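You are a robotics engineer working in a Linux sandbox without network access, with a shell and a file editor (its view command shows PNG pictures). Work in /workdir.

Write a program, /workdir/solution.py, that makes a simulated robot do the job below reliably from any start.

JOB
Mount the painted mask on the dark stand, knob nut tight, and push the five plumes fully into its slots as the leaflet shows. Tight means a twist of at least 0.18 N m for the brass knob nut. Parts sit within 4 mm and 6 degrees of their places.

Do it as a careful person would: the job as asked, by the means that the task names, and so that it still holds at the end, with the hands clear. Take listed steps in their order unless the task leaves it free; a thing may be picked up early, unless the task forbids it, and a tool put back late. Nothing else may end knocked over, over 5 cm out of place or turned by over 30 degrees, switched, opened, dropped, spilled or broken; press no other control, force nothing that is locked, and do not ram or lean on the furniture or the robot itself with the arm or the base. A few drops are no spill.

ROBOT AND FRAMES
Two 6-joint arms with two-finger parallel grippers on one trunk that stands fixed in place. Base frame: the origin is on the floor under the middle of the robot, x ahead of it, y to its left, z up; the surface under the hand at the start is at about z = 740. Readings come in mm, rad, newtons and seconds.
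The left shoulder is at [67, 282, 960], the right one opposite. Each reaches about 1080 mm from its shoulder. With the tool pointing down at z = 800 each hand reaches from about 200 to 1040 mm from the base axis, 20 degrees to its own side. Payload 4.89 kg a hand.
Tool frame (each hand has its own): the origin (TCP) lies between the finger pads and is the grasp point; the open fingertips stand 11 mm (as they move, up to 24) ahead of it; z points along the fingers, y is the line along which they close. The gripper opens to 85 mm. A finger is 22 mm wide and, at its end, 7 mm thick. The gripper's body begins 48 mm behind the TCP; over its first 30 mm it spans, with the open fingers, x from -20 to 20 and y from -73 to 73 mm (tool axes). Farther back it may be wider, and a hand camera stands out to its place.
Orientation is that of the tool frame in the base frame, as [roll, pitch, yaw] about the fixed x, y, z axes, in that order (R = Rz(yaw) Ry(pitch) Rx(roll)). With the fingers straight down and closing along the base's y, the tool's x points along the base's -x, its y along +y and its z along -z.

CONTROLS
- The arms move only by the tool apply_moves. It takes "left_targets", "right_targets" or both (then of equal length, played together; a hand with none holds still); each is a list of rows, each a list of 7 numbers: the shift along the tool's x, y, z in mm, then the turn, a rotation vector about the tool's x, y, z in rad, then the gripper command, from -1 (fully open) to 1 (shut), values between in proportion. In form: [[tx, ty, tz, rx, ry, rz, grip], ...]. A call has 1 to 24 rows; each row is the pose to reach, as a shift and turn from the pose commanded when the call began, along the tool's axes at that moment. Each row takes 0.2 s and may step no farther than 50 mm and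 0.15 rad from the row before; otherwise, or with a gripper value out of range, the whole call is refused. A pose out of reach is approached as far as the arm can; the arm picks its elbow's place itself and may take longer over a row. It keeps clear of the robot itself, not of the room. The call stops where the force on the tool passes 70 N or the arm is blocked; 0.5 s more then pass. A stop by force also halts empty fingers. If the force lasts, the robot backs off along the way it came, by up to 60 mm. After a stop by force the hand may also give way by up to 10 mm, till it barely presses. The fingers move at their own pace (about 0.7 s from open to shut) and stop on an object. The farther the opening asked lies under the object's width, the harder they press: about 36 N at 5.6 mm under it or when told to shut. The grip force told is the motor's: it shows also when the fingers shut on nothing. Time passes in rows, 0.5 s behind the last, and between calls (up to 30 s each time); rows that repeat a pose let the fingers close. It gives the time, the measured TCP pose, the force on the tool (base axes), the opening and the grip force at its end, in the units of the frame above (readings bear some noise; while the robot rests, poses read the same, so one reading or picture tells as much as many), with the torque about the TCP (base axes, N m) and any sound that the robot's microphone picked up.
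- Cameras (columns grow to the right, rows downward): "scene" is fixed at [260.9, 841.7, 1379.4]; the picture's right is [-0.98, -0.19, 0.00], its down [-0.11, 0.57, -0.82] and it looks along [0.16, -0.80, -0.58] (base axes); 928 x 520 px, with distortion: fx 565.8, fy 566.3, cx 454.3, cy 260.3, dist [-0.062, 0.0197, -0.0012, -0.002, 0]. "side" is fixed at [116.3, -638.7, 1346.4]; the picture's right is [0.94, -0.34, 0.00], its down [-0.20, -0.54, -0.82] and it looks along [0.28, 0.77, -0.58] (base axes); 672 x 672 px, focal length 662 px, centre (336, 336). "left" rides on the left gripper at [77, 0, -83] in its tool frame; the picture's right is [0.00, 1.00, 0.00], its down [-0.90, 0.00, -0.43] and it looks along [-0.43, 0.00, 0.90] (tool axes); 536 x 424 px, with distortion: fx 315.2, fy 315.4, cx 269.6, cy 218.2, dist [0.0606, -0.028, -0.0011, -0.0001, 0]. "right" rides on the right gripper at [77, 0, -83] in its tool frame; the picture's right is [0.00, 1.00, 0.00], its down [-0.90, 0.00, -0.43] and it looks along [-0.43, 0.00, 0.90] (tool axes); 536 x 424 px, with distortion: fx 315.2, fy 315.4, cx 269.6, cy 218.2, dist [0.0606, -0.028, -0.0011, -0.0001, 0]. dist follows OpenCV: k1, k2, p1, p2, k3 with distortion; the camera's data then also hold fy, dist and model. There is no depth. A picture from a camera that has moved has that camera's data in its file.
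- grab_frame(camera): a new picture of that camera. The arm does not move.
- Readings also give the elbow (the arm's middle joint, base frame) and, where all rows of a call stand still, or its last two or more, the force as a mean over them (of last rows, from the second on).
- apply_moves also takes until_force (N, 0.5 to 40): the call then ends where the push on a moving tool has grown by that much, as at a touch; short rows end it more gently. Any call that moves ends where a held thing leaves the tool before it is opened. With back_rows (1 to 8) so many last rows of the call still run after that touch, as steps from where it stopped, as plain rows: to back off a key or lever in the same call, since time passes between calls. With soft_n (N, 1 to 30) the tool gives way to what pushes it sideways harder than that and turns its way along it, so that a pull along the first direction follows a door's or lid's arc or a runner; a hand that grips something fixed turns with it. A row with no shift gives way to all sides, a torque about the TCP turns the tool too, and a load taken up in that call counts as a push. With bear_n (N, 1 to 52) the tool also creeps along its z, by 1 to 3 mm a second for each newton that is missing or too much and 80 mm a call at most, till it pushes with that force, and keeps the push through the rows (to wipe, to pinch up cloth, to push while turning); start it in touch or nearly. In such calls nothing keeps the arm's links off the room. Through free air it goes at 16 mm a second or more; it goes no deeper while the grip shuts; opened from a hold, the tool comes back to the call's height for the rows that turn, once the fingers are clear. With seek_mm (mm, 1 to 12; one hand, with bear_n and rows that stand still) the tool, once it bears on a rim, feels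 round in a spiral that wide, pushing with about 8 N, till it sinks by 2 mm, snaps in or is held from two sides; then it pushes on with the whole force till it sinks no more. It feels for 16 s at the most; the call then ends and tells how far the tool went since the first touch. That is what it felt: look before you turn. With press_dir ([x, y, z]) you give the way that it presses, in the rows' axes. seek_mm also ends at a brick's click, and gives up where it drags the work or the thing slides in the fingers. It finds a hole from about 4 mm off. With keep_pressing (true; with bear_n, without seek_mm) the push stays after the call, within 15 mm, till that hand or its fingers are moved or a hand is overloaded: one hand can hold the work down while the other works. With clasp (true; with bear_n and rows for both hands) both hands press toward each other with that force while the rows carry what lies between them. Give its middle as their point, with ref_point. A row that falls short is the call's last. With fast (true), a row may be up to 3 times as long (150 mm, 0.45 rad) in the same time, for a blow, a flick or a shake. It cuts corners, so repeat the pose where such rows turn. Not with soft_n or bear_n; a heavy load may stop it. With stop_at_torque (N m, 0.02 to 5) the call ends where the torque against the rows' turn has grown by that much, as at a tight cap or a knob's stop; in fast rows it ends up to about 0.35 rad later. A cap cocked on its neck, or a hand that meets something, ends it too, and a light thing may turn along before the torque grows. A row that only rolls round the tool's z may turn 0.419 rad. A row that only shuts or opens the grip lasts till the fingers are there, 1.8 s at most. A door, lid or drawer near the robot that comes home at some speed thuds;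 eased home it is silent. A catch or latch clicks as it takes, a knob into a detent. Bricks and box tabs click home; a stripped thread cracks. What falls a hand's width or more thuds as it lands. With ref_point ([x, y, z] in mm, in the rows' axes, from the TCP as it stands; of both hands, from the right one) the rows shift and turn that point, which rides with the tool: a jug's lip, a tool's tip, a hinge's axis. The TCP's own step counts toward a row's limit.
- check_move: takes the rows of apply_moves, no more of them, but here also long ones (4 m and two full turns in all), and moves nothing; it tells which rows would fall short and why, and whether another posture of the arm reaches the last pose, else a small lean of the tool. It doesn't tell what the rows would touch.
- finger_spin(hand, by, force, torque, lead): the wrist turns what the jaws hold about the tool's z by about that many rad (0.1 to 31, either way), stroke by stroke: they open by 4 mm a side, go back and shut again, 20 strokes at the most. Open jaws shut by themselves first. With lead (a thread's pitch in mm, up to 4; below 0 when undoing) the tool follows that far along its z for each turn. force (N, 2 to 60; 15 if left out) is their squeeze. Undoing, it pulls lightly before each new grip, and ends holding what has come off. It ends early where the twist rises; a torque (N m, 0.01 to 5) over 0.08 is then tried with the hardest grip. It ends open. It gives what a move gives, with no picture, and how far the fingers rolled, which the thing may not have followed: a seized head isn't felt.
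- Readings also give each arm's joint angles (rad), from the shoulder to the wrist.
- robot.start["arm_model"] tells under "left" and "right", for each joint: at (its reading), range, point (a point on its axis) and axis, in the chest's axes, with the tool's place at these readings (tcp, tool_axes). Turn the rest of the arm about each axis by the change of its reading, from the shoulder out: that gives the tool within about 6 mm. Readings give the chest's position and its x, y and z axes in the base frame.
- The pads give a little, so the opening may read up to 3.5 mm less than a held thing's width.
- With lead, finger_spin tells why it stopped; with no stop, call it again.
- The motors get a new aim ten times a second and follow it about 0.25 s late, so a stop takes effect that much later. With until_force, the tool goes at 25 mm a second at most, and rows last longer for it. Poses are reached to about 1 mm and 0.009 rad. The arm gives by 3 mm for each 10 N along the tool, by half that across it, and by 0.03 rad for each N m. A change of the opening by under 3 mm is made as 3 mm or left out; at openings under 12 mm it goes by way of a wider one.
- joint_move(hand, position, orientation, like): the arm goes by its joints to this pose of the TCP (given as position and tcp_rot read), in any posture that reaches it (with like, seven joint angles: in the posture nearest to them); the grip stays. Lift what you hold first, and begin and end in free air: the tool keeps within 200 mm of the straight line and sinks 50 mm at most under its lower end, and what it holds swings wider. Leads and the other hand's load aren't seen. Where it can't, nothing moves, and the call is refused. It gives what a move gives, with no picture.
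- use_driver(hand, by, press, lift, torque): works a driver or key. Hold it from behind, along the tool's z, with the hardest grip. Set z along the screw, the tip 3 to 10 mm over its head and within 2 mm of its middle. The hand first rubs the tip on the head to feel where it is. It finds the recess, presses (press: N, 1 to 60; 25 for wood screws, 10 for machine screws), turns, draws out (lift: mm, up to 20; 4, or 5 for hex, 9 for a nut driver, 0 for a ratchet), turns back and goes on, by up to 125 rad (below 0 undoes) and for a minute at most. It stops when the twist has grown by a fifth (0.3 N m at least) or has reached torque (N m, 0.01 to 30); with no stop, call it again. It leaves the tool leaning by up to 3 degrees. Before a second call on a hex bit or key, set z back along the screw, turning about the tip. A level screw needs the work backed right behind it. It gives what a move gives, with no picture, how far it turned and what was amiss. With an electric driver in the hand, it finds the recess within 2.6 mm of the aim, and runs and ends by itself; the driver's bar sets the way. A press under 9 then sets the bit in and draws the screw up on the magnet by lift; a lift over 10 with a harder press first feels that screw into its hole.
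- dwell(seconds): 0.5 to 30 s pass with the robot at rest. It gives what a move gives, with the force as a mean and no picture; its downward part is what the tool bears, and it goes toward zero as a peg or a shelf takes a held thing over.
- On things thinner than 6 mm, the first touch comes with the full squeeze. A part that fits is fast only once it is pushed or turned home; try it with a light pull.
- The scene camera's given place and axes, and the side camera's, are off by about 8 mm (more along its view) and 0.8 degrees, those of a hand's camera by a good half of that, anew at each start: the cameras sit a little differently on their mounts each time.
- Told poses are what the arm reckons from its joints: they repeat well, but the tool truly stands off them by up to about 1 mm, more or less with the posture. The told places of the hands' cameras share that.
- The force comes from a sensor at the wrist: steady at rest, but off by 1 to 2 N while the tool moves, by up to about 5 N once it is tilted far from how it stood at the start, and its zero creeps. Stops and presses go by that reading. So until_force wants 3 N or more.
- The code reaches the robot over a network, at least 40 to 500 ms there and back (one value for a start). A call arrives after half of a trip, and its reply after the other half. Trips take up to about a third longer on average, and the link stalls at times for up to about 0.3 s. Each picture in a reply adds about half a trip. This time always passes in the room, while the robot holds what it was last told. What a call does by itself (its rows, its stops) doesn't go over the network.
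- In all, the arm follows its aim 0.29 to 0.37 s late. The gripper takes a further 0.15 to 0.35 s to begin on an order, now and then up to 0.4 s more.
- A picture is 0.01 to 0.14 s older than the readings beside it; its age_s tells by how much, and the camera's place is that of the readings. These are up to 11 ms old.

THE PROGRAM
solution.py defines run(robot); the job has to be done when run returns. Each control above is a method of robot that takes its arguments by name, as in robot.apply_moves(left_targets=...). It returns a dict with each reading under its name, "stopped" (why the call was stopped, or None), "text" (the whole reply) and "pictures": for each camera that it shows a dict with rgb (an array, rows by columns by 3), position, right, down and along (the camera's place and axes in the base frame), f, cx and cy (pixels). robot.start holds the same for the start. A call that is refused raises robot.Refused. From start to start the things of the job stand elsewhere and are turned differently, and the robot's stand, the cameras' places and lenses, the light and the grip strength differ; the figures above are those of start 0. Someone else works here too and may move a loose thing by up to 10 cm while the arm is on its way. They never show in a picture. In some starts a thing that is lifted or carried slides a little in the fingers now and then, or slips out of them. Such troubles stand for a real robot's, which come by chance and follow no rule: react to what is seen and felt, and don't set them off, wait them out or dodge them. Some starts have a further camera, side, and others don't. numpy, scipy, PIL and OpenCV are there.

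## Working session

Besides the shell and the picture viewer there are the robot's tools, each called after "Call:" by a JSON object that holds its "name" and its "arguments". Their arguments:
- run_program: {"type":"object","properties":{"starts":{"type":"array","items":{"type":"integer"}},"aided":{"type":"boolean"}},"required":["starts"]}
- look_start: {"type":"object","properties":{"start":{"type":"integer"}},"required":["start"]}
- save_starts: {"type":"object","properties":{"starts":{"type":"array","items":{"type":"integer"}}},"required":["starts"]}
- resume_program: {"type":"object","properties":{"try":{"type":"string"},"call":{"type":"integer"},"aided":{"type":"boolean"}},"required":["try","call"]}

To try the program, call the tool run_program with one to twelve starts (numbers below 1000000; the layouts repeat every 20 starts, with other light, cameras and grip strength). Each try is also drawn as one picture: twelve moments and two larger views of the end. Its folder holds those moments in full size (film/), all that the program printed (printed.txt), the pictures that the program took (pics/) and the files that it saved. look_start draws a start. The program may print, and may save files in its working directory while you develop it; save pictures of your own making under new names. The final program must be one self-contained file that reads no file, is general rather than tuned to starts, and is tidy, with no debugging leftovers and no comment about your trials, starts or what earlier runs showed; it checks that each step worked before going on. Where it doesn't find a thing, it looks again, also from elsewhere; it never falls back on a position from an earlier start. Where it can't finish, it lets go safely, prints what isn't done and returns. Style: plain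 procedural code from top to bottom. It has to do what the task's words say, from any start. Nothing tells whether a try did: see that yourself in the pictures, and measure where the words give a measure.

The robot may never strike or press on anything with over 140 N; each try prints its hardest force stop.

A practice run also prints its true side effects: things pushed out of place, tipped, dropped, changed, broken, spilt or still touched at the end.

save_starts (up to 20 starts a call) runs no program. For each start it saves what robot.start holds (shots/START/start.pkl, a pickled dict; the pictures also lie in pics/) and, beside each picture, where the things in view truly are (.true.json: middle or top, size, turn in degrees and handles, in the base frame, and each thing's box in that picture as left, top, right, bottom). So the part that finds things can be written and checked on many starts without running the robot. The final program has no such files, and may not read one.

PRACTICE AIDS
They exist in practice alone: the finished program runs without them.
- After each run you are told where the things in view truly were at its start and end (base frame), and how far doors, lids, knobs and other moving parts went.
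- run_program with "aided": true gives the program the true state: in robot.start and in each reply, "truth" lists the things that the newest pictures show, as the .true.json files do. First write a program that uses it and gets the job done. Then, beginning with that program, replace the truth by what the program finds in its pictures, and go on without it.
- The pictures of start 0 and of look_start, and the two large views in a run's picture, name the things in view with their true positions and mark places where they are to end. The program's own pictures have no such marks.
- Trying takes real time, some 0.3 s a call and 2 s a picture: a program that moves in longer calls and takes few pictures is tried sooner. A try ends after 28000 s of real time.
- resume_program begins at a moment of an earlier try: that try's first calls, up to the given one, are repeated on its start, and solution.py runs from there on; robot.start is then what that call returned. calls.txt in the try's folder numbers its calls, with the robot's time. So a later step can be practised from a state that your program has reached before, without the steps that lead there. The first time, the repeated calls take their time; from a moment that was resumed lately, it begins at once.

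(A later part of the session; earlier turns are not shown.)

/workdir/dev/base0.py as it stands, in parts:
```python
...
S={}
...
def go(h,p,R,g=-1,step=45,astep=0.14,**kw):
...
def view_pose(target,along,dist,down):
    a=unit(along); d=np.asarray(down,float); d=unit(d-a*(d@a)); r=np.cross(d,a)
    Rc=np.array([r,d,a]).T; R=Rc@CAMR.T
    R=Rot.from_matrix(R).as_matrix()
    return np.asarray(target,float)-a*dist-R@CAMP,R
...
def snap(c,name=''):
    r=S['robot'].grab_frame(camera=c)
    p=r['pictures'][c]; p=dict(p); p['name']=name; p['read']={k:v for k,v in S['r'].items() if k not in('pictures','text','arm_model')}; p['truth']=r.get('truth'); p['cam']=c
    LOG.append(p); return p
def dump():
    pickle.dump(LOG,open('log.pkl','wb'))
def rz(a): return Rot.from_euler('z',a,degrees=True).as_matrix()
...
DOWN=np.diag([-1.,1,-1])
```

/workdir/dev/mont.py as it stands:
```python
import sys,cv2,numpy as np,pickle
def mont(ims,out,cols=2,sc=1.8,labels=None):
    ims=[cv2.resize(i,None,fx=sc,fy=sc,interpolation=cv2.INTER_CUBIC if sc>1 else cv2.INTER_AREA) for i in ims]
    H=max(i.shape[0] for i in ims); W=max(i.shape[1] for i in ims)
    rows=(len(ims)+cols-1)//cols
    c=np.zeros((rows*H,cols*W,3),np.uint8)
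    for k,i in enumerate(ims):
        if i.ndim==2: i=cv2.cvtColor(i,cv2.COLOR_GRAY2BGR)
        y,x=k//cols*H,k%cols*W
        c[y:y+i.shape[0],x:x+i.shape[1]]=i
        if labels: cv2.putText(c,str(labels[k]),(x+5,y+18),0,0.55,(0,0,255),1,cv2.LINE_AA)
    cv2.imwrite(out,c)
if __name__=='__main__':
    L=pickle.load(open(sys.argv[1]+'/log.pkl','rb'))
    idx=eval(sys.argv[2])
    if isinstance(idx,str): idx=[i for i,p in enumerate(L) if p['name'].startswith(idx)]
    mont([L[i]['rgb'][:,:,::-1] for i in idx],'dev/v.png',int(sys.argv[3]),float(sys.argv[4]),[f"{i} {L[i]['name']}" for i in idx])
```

View /workdir/dev/v1.png

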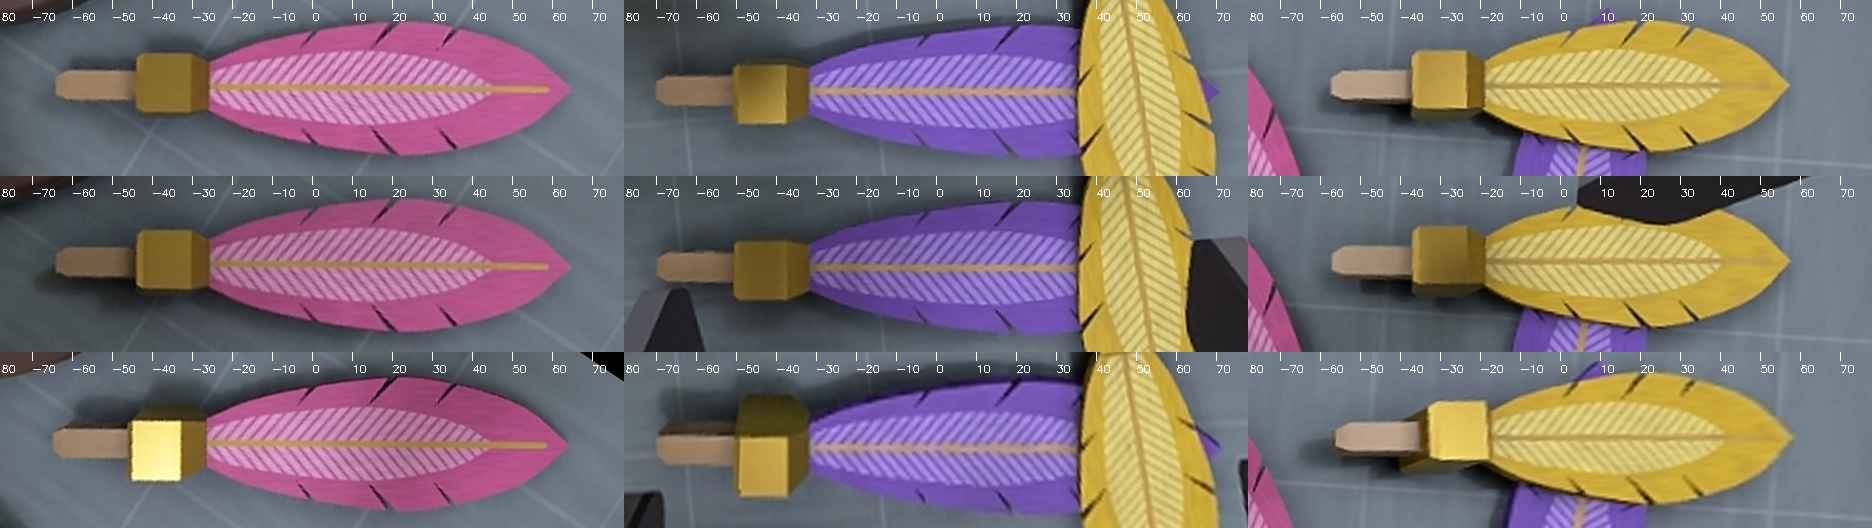

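View /workdir/dev/v.png

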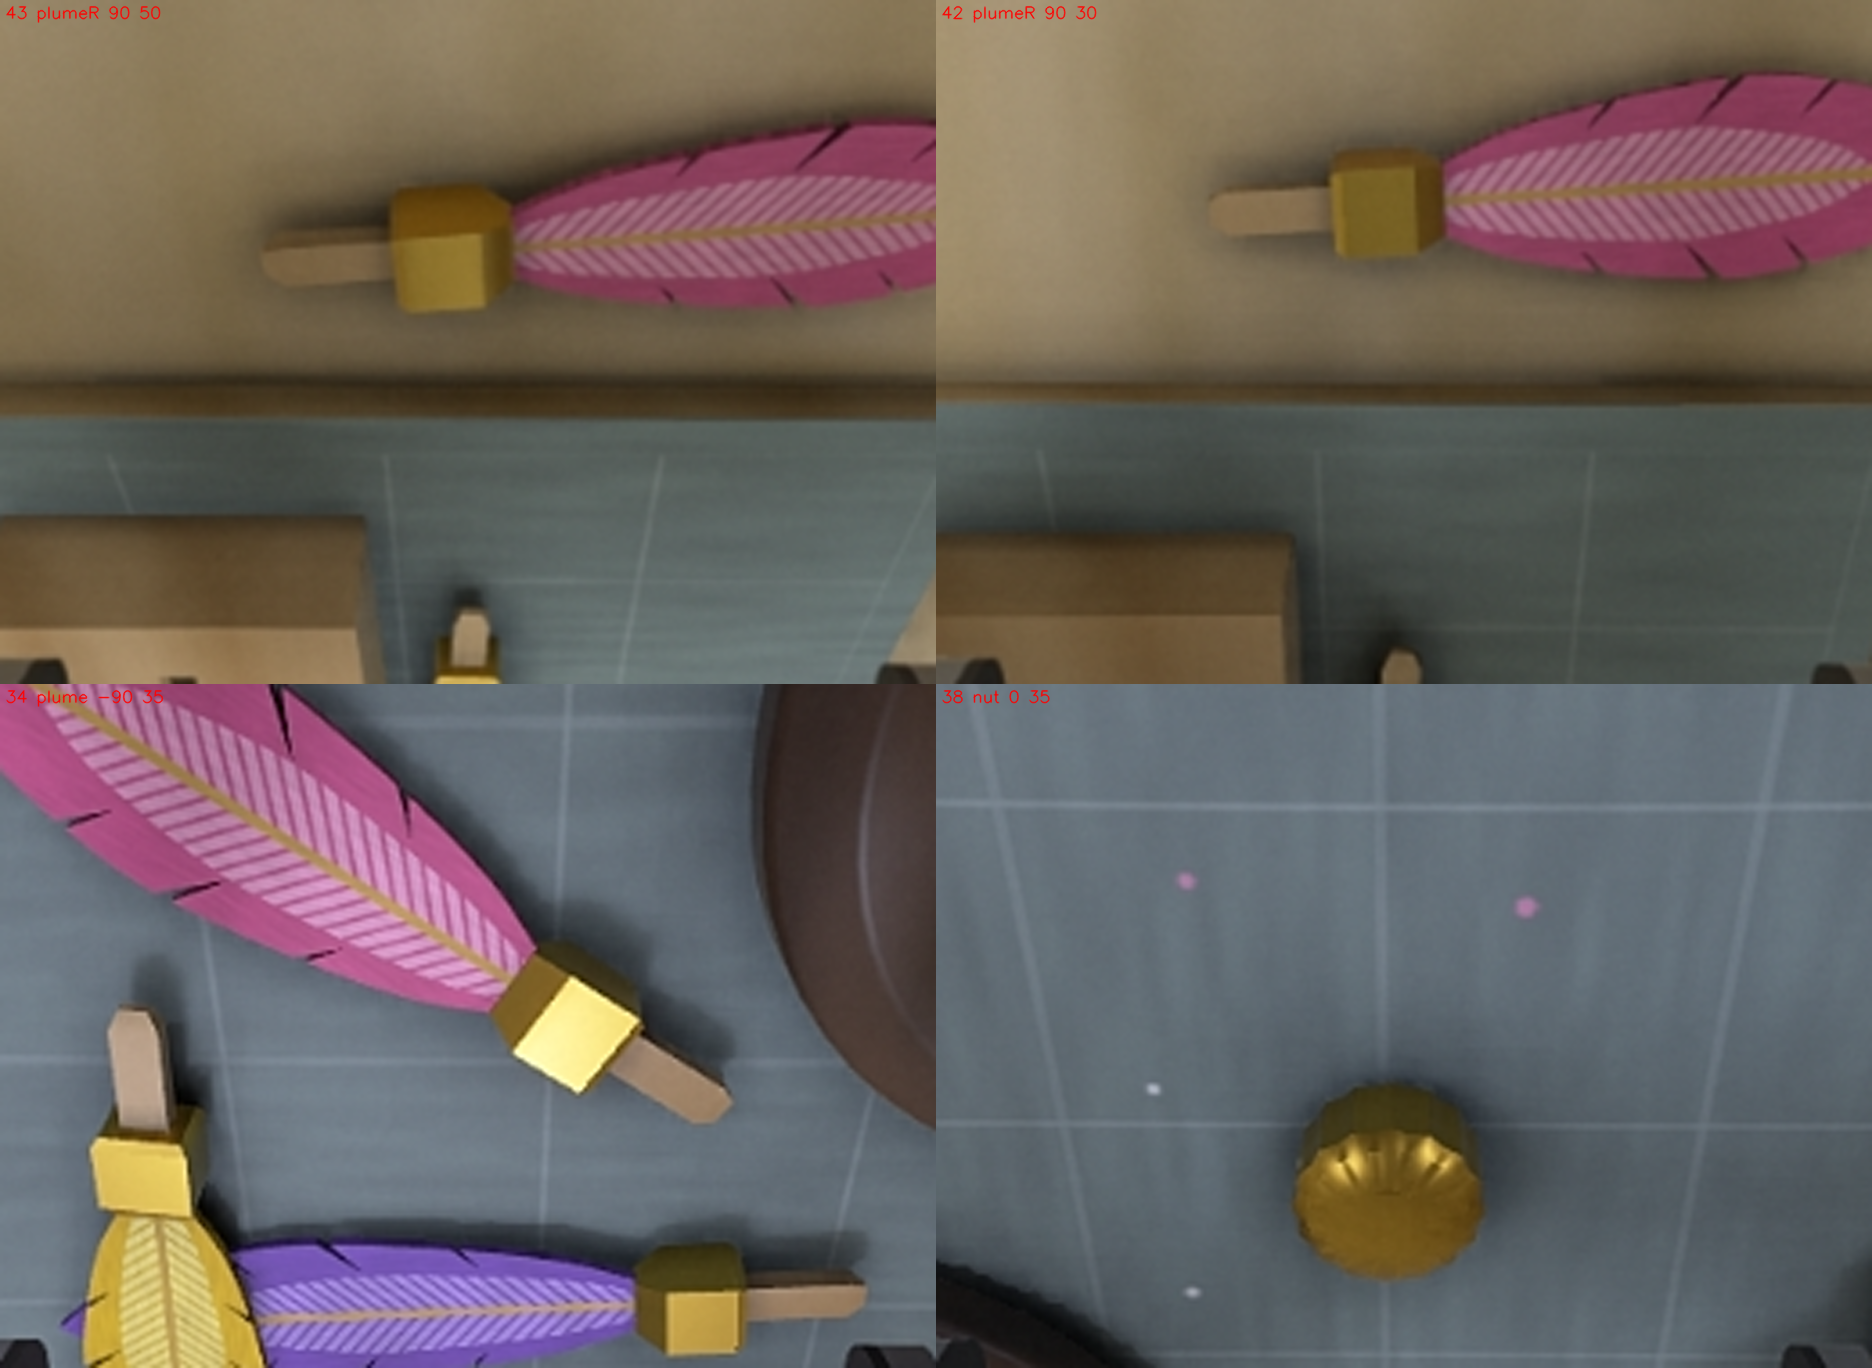

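```bash
cd /workdir && cat >> dev/base0.py <<'E'
def G(w): return float(np.clip(1-2*w/85,-1,1))
def rep(h,tag):
    r=S['r']; print(tag,'p',r[h+'_position'],'F',r[h+'_wrist_force'],'T',r[h+'_wrist_torque'],'w',r[h+'_width'],'gf',r[h+'_gripper_force'],'|',r['stopped'],'|',[l for l in r['text'].split('\n') if not l.startswith(('left_','right_','chest','time','left joints','right joints'))])
def grip(h,g):
    S['r']=S['robot'].apply_moves(**{h+'_targets':[[0,0,0,0,0,0,g]]*2}); rep(h,'grip')
def dwell(h,t=0.5):
    S['r']=S['robot'].dwell(seconds=t); rep(h,'dwell')
E
cat dev/base0.py > solution.py; cat >> solution.py <<'E'
def run(robot):
    S['robot']=robot; S['r']=robot.start
    go('left',[450,300,1050],DOWN)
    for i in range(5): go('left',[450,150,1050],DOWN); print(S['r']['left_tcp_rot'])
    for al,dn in (([0,1,0],[0,0,1]),([0.7,0.7,0],[0,0,1]),([1,0.15,0],[0,0,1]))[:1]:
        p,R=view_pose([430,150,1110],al,270,dn); go('right',[450,-200,1050],DOWN);go('right',p,R)
    snap('right','side open')
    grip('left',G(14)); snap('right','side 14')
    go('left',[430,150,1050],rz(90)@DOWN,G(14)); snap('right','front 14')
    go('left',[430,150,1050],rz(0)@DOWN,G(14))
    go('left',[430,150,1050],rz(-90)@DOWN,G(14)); snap('right','back 14')
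    grip('left',-1); snap('right','back open')
    go('left',[430,70,1090],rz(-90)@DOWN,-1); snap('right','back open close')
    for w in (60,40,28,20,17,14,8,0):
        grip('left',G(w)); snap('right',f'back {w} close'); snap('left',f'own {w}')
    go('left',[450,300,1050],DOWN)
    go('right',[450,-200,1050],DOWN)
    # mask
    go('left',[433,395.4,950],DOWN,G(45))
    go('left',[433,395.4,890],DOWN,G(45))
    go('left',[433,395.4,857],DOWN,G(45),until_force=5);go('left',[433,395.4,857],DOWN,G(45)); dwell('left'); snap('left','premask')
    grip('left',1); dwell('left'); snap('left','mask held')
    go('left',[433,395.4,867],DOWN,1,step=5); rep('left','lift')
    go('left',[433,395.4,900],DOWN,1,step=5); dwell('left')
    go('left',[433,395.4,1000],DOWN,1); dwell('left'); snap('left','mask held')
    go('left',[439.1,160.3,1000],DOWN,1)
    p,R=view_pose([430,160,870],[0,1,-0.3],200,[0,0,1]); go('right',p,R)
    go('left',[439.1,160.3,930],DOWN,1);go('left',[439.1,160.3,930],DOWN,1); dwell('left'); snap('left','over'); snap('right','over')
    go('left',[439.1,160.3,880],DOWN,1,until_force=5);rep('left','down'); dwell('left'); snap('left','on'); snap('right','on')
    grip('left',G(45)); go('left',[439.1,160.3,980],DOWN,G(45)); snap('right','on')
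    go('left',[359,261,980],DOWN,G(45))
    go('left',[359,261,980],rz(90)@DOWN,G(45))
    go('left',[359,261,850],rz(90)@DOWN,G(45))
    go('left',[359,261,776],rz(90)@DOWN,G(45),until_force=5);go('left',[359,261,776],rz(90)@DOWN,G(45)); dwell('left'); snap('left','prenut')
    grip('left',1); go('left',[359,261,980],rz(90)@DOWN,1); dwell('left'); snap('left','nut held')
    go('left',[439.1,160.3,980],rz(90)@DOWN,1)
    go('left',[439.1,160.3,930],rz(90)@DOWN,1);go('left',[439.1,160.3,930],rz(90)@DOWN,1); dwell('left')
    go('left',[439.1,160.3,910],rz(90)@DOWN,1,until_force=4); rep('left','down'); dwell('left'); snap('right','nut on')
    for i in range(4):
        S['r']=robot.finger_spin(hand='left',by=20,lead=1.5,torque=0.25); rep('left','spin'); print(S['r']['left_tcp_rot'],S['r']['time']); p=snap('right','spun')
        print([t for t in p['truth'] if t['name'] in('brass knob nut','dark mask stand','painted festival mask')])
    dump()
E
```

```text
(no output)
```

Call:
{"name": "run_program", "arguments": {"starts": [0], "aided": true}}

```text
start 0: the program ran to its end; ended at 140 s after 101 calls; force stops 0; side effects: none; picture: runs/004_start0/film.png
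truly, at the start (base frame, mm): dark mask stand middle [439.0, 160.0, 821.0], turned -90.0 degrees; painted festival mask middle [402.0, 395.0, 818.0], turned -90.0 degrees; yellow plume middle [291.0, 66.0, 754.0], turned -4.0 degrees; pink plume middle [308.0, -277.0, 744.0], turned 93.0 degrees; purple plume middle [339.0, 63.0, 753.0], turned -84.0 degrees; pink plume middle [326.0, 141.0, 753.0], turned -123.0 degrees; yellow plume middle [343.0, -134.0, 754.0], turned -3.0 degrees; brass knob nut middle [359.0, 261.0, 758.0], turned -2.0 degrees; plume holder middle [395.0, -95.0, 762.0], turned -90.0 degrees; plume leaflet middle [727.0, 164.0, 873.0], turned -92.0 degrees; pale mask rest middle [417.0, 395.0, 801.0], turned -90.0 degrees; plume project board middle [404.0, 160.0, 744.0], turned -90.0 degrees
truly, at the end (base frame, mm): dark mask stand middle [501.0, 107.0, 821.0], turned -91.0 degrees; painted festival mask middle [351.0, 392.0, 798.0], turned -88.0 degrees; yellow plume middle [291.0, 66.0, 754.0], turned -4.0 degrees; pink plume middle [308.0, -277.0, 744.0], turned 93.0 degrees; purple plume middle [339.0, 63.0, 753.0], turned -84.0 degrees; pink plume middle [326.0, 141.0, 753.0], turned -123.0 degrees; yellow plume middle [343.0, -134.0, 754.0], turned -3.0 degrees; brass knob nut middle [439.0, 161.0, 758.0], turned 93.0 degrees; plume project board middle [404.0, 160.0, 744.0], turned -90.0 degrees; plume holder middle [395.0, -95.0, 762.0], turned -90.0 degrees; pale mask rest middle [418.0, 395.0, 801.0], turned -90.0 degrees; plume leaflet middle [727.0, 164.0, 873.0], turned -92.0 degrees
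2.0
[{'name': 'dark mask stand', 'centre': [501.0, 107.0, 821.0], 'size': [124.0, 124.0, 144.0], 'yaw': -91.0, 'tilt': 0, 'foot_top_z': [749.0, 893.0]}, {'name': 'painted festival mask', 'centre': [351.0, 392.0, 798.0], 'size': [190.0, 90.0, 94.0], 'yaw': -88.0, 'tilt': 110, 'foot_top_z': [739.0, 856.0]}, {'name': 'brass knob nut', 'centre': [439.0, 161.0, 758.0], 'size': [28.0, 28.0, 19.0], 'yaw': 93.0, 'tilt': 0, 'foot_top_z': [749.0, 768.0]}]
spin p [438.2, 159.9, 905.5] F [-0.1, 0.0, 0.3] T [0.0, 0.0, 0.01] w 0.0 gf 29.1 | the jaws are shut, and hold nothing | ['fingers rolled: 0.0', 'strokes: 0', 'stopped: the jaws are shut, and hold nothing']
[-3.14, 0.002, -2.972] 134.4
[{'name': 'dark mask stand', 'centre': [501.0, 107.0, 821.0], 'size': [124.0, 124.0, 144.0], 'yaw': -91.0, 'tilt': 0, 'foot_top_z': [749.0, 893.0]}, {'name': 'painted festival mask', 'centre': [351.0, 392.0, 798.0], 'size': [190.0, 90.0, 94.0], 'yaw': -88.0, 'tilt': 110, 'foot_top_z': [739.0, 856.0]}, {'name': 'brass knob nut', 'centre': [439.0, 161.0, 758.0], 'size': [28.0, 28.0, 19.0], 'yaw': 93.0, 'tilt': 0, 'foot_top_z': [749.0, 768.0]}]
spin p [438.2, 159.9, 905.6] F [-0.1, 0.1, 0.2] T [-0.01, 0.0, 0.0] w 0.0 gf 29.1 | the jaws are shut, and hold nothing | ['fingers rolled: 0.0', 'strokes: 0', 'stopped: the jaws are shut, and hold nothing']
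[-3.14, 0.002, -2.972] 137.1
[{'name': 'dark mask stand', 'centre': [501.0, 107.0, 821.0], 'size': [124.0, 124.0, 144.0], 'yaw': -91.0, 'tilt': 0, 'foot_top_z': [749.0, 893.0]}, {'name': 'painted festival mask', 'centre': [351.0, 392.0, 798.0], 'size': [190.0, 90.0, 94.0], 'yaw': -88.0, 'tilt': 110, 'foot_top_z': [739.0, 856.0]}, {'name': 'brass knob nut', 'centre': [439.0, 161.0, 758.0], 'size': [28.0, 28.0, 19.0], 'yaw': 93.0, 'tilt': 0, 'foot_top_z': [749.0, 768.0]}]
spin p [438.2, 159.9, 905.6] F [-0.1, 0.1, 0.2] T [-0.01, 0.01, 0.02] w 0.0 gf 28.6 | the jaws are shut, and hold nothing | ['fingers rolled: 0.0', 'strokes: 0', 'stopped: the jaws are shut, and hold nothing']
[-3.14, 0.002, -2.972] 139.5
[{'name': 'dark mask stand', 'centre': [501.0, 107.0, 821.0], 'size': [124.0, 124.0, 144.0], 'yaw': -91.0, 'tilt': 0, 'foot_top_z': [749.0, 893.0]}, {'name': 'painted festival mask', 'centre': [351.0, 392.0, 798.0], 'size': [190.0, 90.0, 94.0], 'yaw': -88.0, 'tilt': 110, 'foot_top_z': [739.0, 856.0]}, {'name': 'brass knob nut', 'centre': [439.0, 161.0, 758.0], 'size': [28.0, 28.0, 19.0], 'yaw': 93.0, 'tilt': 0, 'foot_top_z': [749.0, 768.0]}]
```

```bash
cd /workdir; cut -c1-230 runs/004_start0/printed.txt | grep -v "^\[{" | head -85;  python3 dev/mont.py runs/004_start0 "[0,1,2,4,5,16,17,22,23]" 3 1.2
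```

```text
go left [ 450  300 1050] err [-0.2  0.  -0.4] 0.0034 None [] t 1.6
go left [ 450  150 1050] err [ 0.2 -0.5  0.4] 0.0017 None [] t 3.2
[3.14, 0.0, -3.141]
go left [ 450  150 1050] err [-0.2  0.7 -0.7] 0.0017 None [] t 4.2
[-3.14, 0.0, -3.141]
go left [ 450  150 1050] err [ 0.2 -0.1  0.2] 0.0017 None [] t 5.3
[-3.14, 0.0, -3.141]
go left [ 450  150 1050] err [0.2 0.  0.2] 0.0017 None [] t 6.3
[-3.14, 0.0, -3.141]
go left [ 450  150 1050] err [ 0.2 -0.1  0.2] 0.0069 None [] t 7.3
[3.135, -0.002, -3.142]
go right [ 450 -200 1050] err [-0.7  0.1  0.1] 0.0034 None [] t 8.5
go right [ 430.   -11.9 1143.8] err [ 0.7  0.2 -0.1] 0.0016 None [] t 12.1
grip p [450.2, 149.9, 1050.2] F [-0.1, 0.4, -0.1] T [-0.06, 0.0, 0.0] w 13.6 gf 0.0 | None | []
go left [ 430  150 1050] err [ 0.3 -0.2  0. ] 0.0026 None [] t 17.9
go left [ 430  150 1050] err [-0.5 -0.1  0. ] 0.0026 None [] t 21.3
go left [ 430  150 1050] err [-0.4  0.6  0.2] 0.0068 None [] t 24.5
grip p [429.6, 150.6, 1050.2] F [0.1, 0.1, 0.0] T [0.0, 0.02, 0.0] w 84.7 gf 0.0 | None | []
go left [ 430   70 1090] err [ 0.4 -0.8 -0.5] 0.0104 None [] t 28.3
grip p [430.5, 69.4, 1089.6] F [0.1, 0.3, -0.1] T [-0.04, 0.04, -0.01] w 60.0 gf 0.0 | None | []
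grip p [430.5, 69.4, 1089.6] F [0.1, 0.3, 0.1] T [-0.02, 0.03, -0.01] w 40.0 gf 0.0 | None | []
grip p [430.5, 69.4, 1089.6] F [0.0, 0.2, -0.1] T [-0.02, 0.03, -0.02] w 28.1 gf 0.0 | None | []
grip p [430.5, 69.4, 1089.6] F [0.1, 0.4, 0.0] T [-0.04, 0.04, -0.01] w 20.0 gf 0.0 | None | []
grip p [430.5, 69.4, 1089.5] F [0.0, 0.4, 0.0] T [-0.04, 0.03, -0.01] w 16.8 gf 0.1 | None | []
grip p [430.5, 69.4, 1089.5] F [0.0, 0.3, 0.1] T [-0.04, 0.03, 0.0] w 13.9 gf 0.1 | None | []
grip p [430.5, 69.4, 1089.5] F [0.0, 0.4, 0.2] T [-0.04, 0.03, 0.0] w 8.1 gf 0.1 | None | []
grip p [430.5, 69.4, 1089.5] F [0.1, 0.3, -0.1] T [-0.03, 0.05, -0.01] w 0.0 gf 29.0 | None | []
go left [ 450  300 1050] err [ 1.1  0.3 -0.7] 0.0071 None [] t 47.0
go right [ 450 -200 1050] err [ 0.7 -0.3  0.3] 0.0069 None [] t 50.6
go left [433.  395.4 950. ] err [-0.2 -0.2 -1. ] 0.0049 None [] t 52.2
go left [433.  395.4 890. ] err [ 0.  -0.1  0.6] 0.0077 None [] t 53.4
go left [433.  395.4 857. ] err [-0.2 -0.3 -0.1] 0.0047 None [] t 55.5
go left [433.  395.4 857. ] err [-0.5  1.  -0.1] 0.0063 None [] t 56.5
dwell p [432.5, 396.4, 856.9] F [0.1, 0.1, 0.1] T [0.01, 0.02, 0.02] w 45.2 gf 0.0 | None | []
grip p [432.6, 396.4, 856.9] F [0.2, 0.0, 0.2] T [0.01, 0.01, 0.01] w 26.1 gf 35.4 | None | []
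dwell p [432.6, 396.4, 856.9] F [0.0, 0.2, 0.0] T [0.0, 0.0, 0.01] w 26.1 gf 36.2 | None | []
go left [433.  395.4 867. ] err [ 0.2 -0.1 -0.4] 0.0064 None [] t 62.2
lift p [433.2, 395.3, 866.6] F [-0.1, 0.0, -0.9] T [0.0, 0.0, 0.0] w 26.1 gf 36.0 | None | []
go left [433.  395.4 900. ] err [ 0.  -0.4  0.1] 0.0064 stopped in row 7 (left hand): the held thing left the tool; the commanded pose is now the measured one [] t 64.7
dwell p [433.0, 395.0, 900.1] F [0.2, 0.1, 0.0] T [-0.01, 0.04, 0.0] w 0.0 gf 22.0 | None | []
go left [ 433.   395.4 1000. ] err [-0.5 -0.4  0.2] 0.0044 None [] t 67.2
dwell p [432.8, 395.1, 1000.0] F [-0.1, 0.2, -0.3] T [-0.02, 0.0, -0.01] w 0.0 gf 22.9 | None | []
go left [ 439.1  160.3 1000. ] err [-1.1  0.2 -0.4] 0.0066 None [] t 70.7
go right [430.   81.6 928.8] err [-0.3 -0.1  0. ] 0.0032 None [] t 74.0
go left [439.1 160.3 930. ] err [ 0.2 -0.4  0. ] 0.0044 None [] t 75.2
go left [439.1 160.3 930. ] err [-0.3  0.5  0.1] 0.0036 None [] t 76.2
dwell p [438.8, 160.9, 930.1] F [0.1, -0.2, 0.3] T [0.04, 0.02, 0.0] w 0.0 gf 22.3 | None | []
go left [439.1 160.3 880. ] err [ 0.5  0.1 37. ] 0.0036 stopped in row 1 (left hand): the force on the tool changed by as much as was asked; the commanded pose now lies on the row's line, as far along as the tool got [] t 79.3
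down p [439.6, 160.4, 917.0] F [0.1, -0.4, 1.0] T [0.02, 0.01, 0.0] w 0.0 gf 22.6 | stopped in row 1 (left hand): the force on the tool changed by as much as was asked; the commanded pose now lies on the row's line, as far along a
dwell p [439.4, 160.5, 917.0] F [0.1, 0.1, 0.4] T [-0.01, 0.06, 0.0] w 0.0 gf 21.9 | None | []
grip p [439.1, 160.4, 917.0] F [-0.2, 0.1, 0.2] T [-0.02, -0.02, -0.01] w 44.7 gf 0.0 | None | []
go left [439.1 160.3 980. ] err [-0.4  0.1  0. ] 0.0026 None [] t 84.0
go left [359 261 980] err [-0.5 -0.5 -0.1] 0.0044 None [] t 85.6
go left [359 261 980] err [ 0.4 -0.4  0. ] 0.0079 None [] t 88.8
go left [359 261 850] err [0.3 1.1 1.1] 0.0065 None [] t 90.2
go left [359 261 776] err [ 0.6 -0.5 -0.7] 0.006 None [] t 94.0
go left [359 261 776] err [0.2 0.6 0.3] 0.0075 None [] t 95.0
dwell p [359.2, 261.6, 776.2] F [-0.1, 0.2, -0.2] T [-0.03, 0.01, -0.01] w 44.7 gf 0.1 | None | []
grip p [359.2, 261.6, 776.2] F [-0.2, 0.3, -0.2] T [-0.04, 0.03, -0.01] w 28.1 gf 35.6 | None | []
go left [359 261 980] err [-0.3 -0.1 -0.4] 0.0006 None [] t 99.7
dwell p [358.8, 260.8, 979.8] F [-0.1, -0.2, -0.9] T [0.04, 0.01, -0.02] w 28.1 gf 35.8 | None | []
go left [439.1 160.3 980. ] err [ 0.6 -0.3 -0.6] 0.0016 None [] t 102.4
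go left [439.1 160.3 930. ] err [-1.   0.1 -0.1] 0.0026 None [] t 103.6
go left [439.1 160.3 930. ] err [1.1 0.7 0.2] 0.0026 None [] t 104.6
dwell p [440.1, 161.0, 930.2] F [-0.1, 0.1, -0.4] T [0.0, 0.0, 0.01] w 28.1 gf 36.1 | None | []
go left [439.1 160.3 910. ] err [-1.  -0.4 -0.3] 0.0024 None [] t 107.4
down p [438.1, 159.9, 909.7] F [-0.1, 0.1, -0.4] T [-0.01, -0.01, 0.01] w 28.1 gf 35.5 | None | []
dwell p [438.1, 159.9, 909.8] F [-0.2, -0.1, -0.3] T [0.01, -0.02, 0.01] w 28.1 gf 35.9 | None | []
spin p [438.2, 159.9, 905.6] F [-0.2, 0.1, 0.3] T [-0.01, -0.01, 0.01] w 0.0 gf 29.4 | the grip shut on nothing | ['heard: thud', 'fingers rolled: 4.538', 'strokes: 2', 'stopped: the grip shut on nothing']
[-3.14, 0.002, -2.972] 132.0
spin p [438.2, 159.9, 905.5] F [-0.1, 0.0, 0.3] T [0.0, 0.0, 0.01] w 0.0 gf 29.1 | the jaws are shut, and hold nothing | ['fingers rolled: 0.0', 'strokes: 0', 'stopped: the jaws are shut, and hold nothing']
[-3.14, 0.002, -2.972] 134.4
spin p [438.2, 159.9, 905.6] F [-0.1, 0.1, 0.2] T [-0.01, 0.0, 0.0] w 0.0 gf 29.1 | the jaws are shut, and hold nothing | ['fingers rolled: 0.0', 'strokes: 0', 'stopped: the jaws are shut, and hold nothing']
[-3.14, 0.002, -2.972] 137.1
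spin p [438.2, 159.9, 905.6] F [-0.1, 0.1, 0.2] T [-0.01, 0.01, 0.02] w 0.0 gf 28.6 | the jaws are shut, and hold nothing | ['fingers rolled: 0.0', 'strokes: 0', 'stopped: the jaws are shut, and hold nothing']
[-3.14, 0.002, -2.972] 139.5
```

View /workdir/dev/v.png

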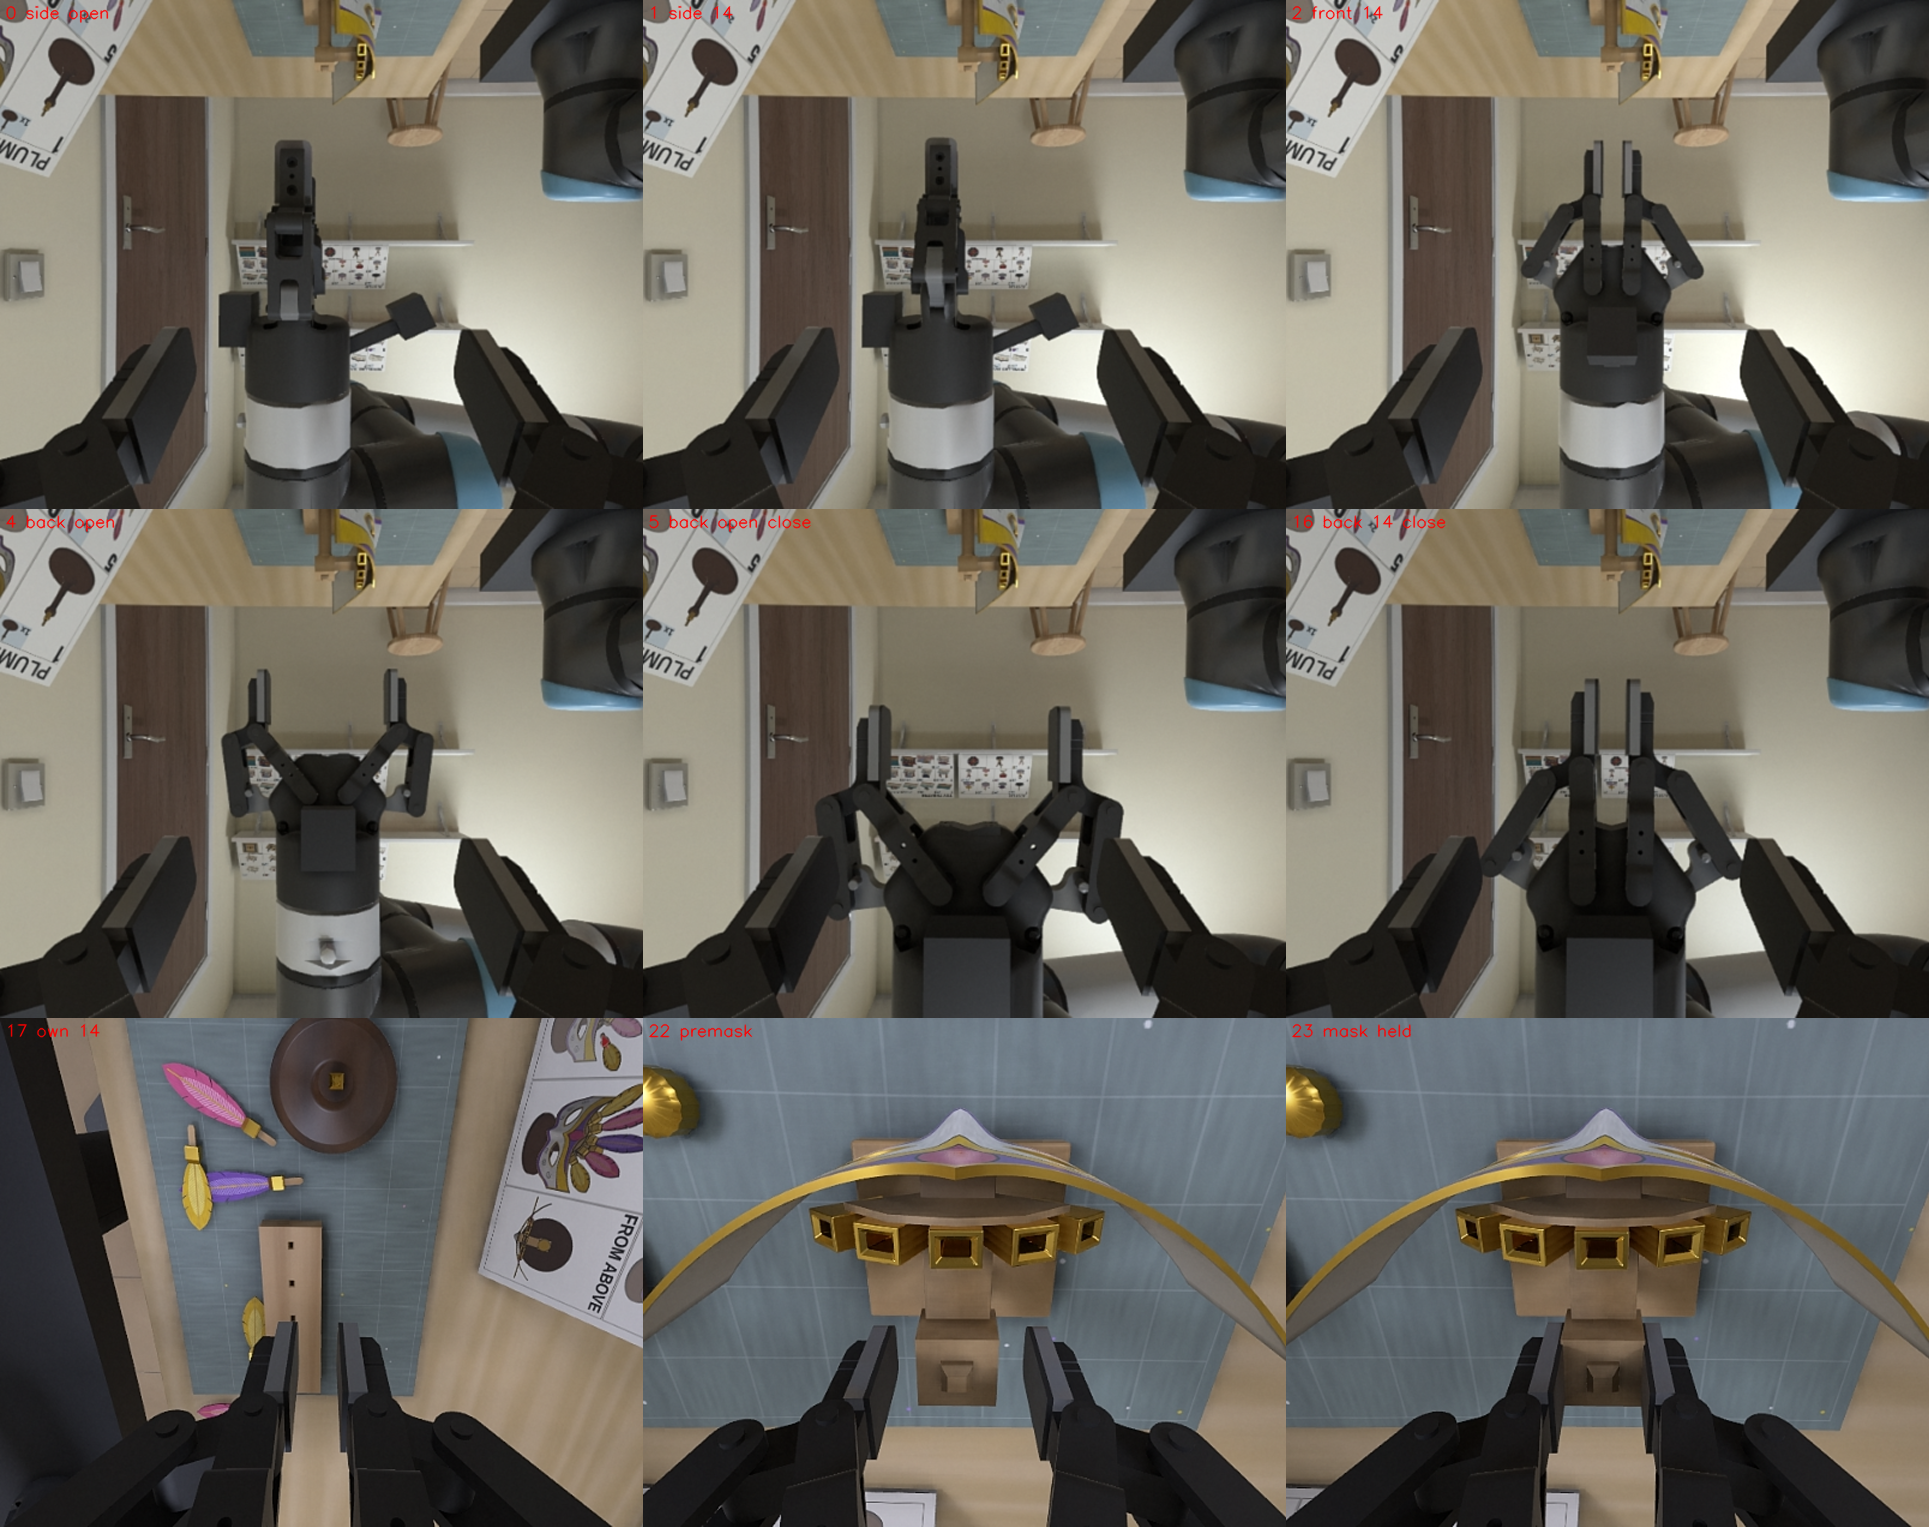

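View /workdir/runs/004_start0/film.png

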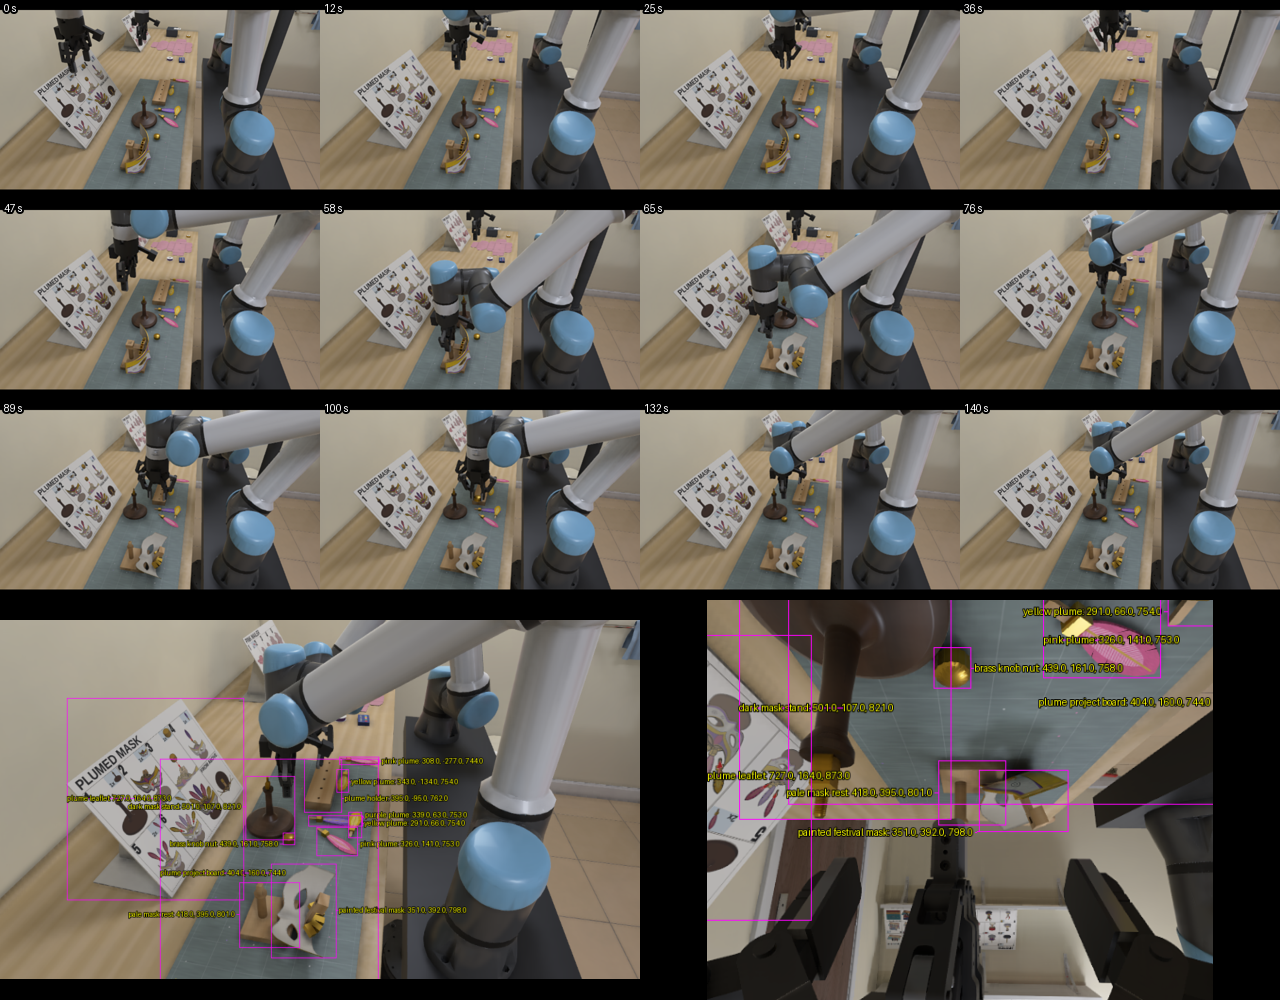

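```bash
cd /workdir && python3 - <<'E'
import pickle
L=pickle.load(open('runs/004_start0/log.pkl','rb'))
for i,p in enumerate(L[22:],22): print(i,p['name'],p['read']['time'],[(t['name'][:10],t['centre']) for t in p['truth'] if t['name'] in('dark mask stand',)])
E
cat >> dev/base0.py <<'E'
TR={}
def truth(cams=('scene',)):
    out={}
    for c in cams:
        for t in S['robot'].grab_frame(camera=c)['truth']: out[(t['name'],tuple(t['centre']))]=t
    return list(out.values())
def find(T,n): return [t for t in T if n in t['name']]
def show(T,*ns):
    for n in ns:
        for t in find(T,n): print('   TRUE',t['name'],t['centre'],t['yaw'],t['tilt'])
E
cat dev/base0.py > solution.py; cat >> solution.py <<'E'
def run(robot):
    S['robot']=robot; S['r']=robot.start; T=robot.start['truth']
    m=find(T,'festival')[0]; Rm=rz(m['yaw']+90); hub=np.array(m['centre'])+Rm@[31,0,0]; R=Rm@DOWN
    at=lambda p,z:[p[0],p[1],z]
    go('left',at(hub,1000),R,G(45))
    go('left',at(hub,890),R,G(45)); T=truth(['left']); show(T,'festival','stand')
    go('left',at(hub,854),R,G(45),until_force=5); rep('left','at')
    grip('left',1)
    for z in (864,880,900,950,1000):
        go('left',at(hub,z),R,1,step=10); rep('left','lift'); show(snap('left','held')['truth'],'festival')
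        if S['r']['left_width']<10: return
    st=find(truth(['scene']),'dark')[0]; c=st['centre']; R=rz((st['yaw']+45)%90-45)@DOWN
    go('left',at(c,1000),R,1); rep('left','carry')
    go('left',at(c,930),R,1); show(snap('left','held')['truth'],'festival','dark')
    go('left',at(c,875),R,1,until_force=5);rep('left','down'); show(snap('left','held')['truth'],'festival','dark')
    grip('left',G(45)); go('left',at(c,980),R,G(45)); T=truth(['left','scene']); show(T,'festival','dark','nut')
    n=find(T,'nut')[0]['centre']; R=DOWN
    go('left',at(n,980),R,G(45))
    go('left',at(n,900),R,G(45))
    go('left',at(n,775),R,G(45),until_force=5)
    grip('left',1); go('left',at(n,980),R,1); rep('left','nut')
    if S['r']['left_width']<10: return
    go('left',at(c,980),R,1)
    go('left',at(c,930),R,1);show(snap('left','held')['truth'],'nut','dark')
    go('left',at(c,905),R,1,until_force=4); rep('left','down')
    for i in range(3):
        if S['r']['left_width']<10: break
        S['r']=robot.finger_spin(hand='left',by=30,lead=1.5,torque=0.25); rep('left','spin'); print(S['r']['left_tcp_rot'],S['r']['time']); show(snap('left','held')['truth'],'nut','dark','festival')
    dump()
E
```

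```text
22 premask 57.6 [('dark mask ', [439.0, 160.0, 821.0])]
23 mask held 60.6 [('dark mask ', [439.0, 160.0, 821.0])]
24 mask held 68.4 [('dark mask ', [439.0, 160.0, 821.0])]
25 over 77.3 [('dark mask ', [439.0, 160.0, 821.0])]
26 over 77.3 [('dark mask ', [439.0, 160.0, 821.0])]
27 on 80.4 [('dark mask ', [439.0, 160.0, 821.0])]
28 on 80.4 [('dark mask ', [439.0, 160.0, 821.0])]
29 on 84.0 [('dark mask ', [439.0, 160.0, 821.0])]
30 prenut 96.1 [('dark mask ', [501.0, 107.0, 821.0])]
31 nut held 100.8 [('dark mask ', [501.0, 107.0, 821.0])]
32 nut on 108.6 [('dark mask ', [501.0, 107.0, 821.0])]
33 spun 132.0 [('dark mask ', [501.0, 107.0, 821.0])]
34 spun 134.4 [('dark mask ', [501.0, 107.0, 821.0])]
35 spun 137.1 [('dark mask ', [501.0, 107.0, 821.0])]
36 spun 139.5 [('dark mask ', [501.0, 107.0, 821.0])]
```

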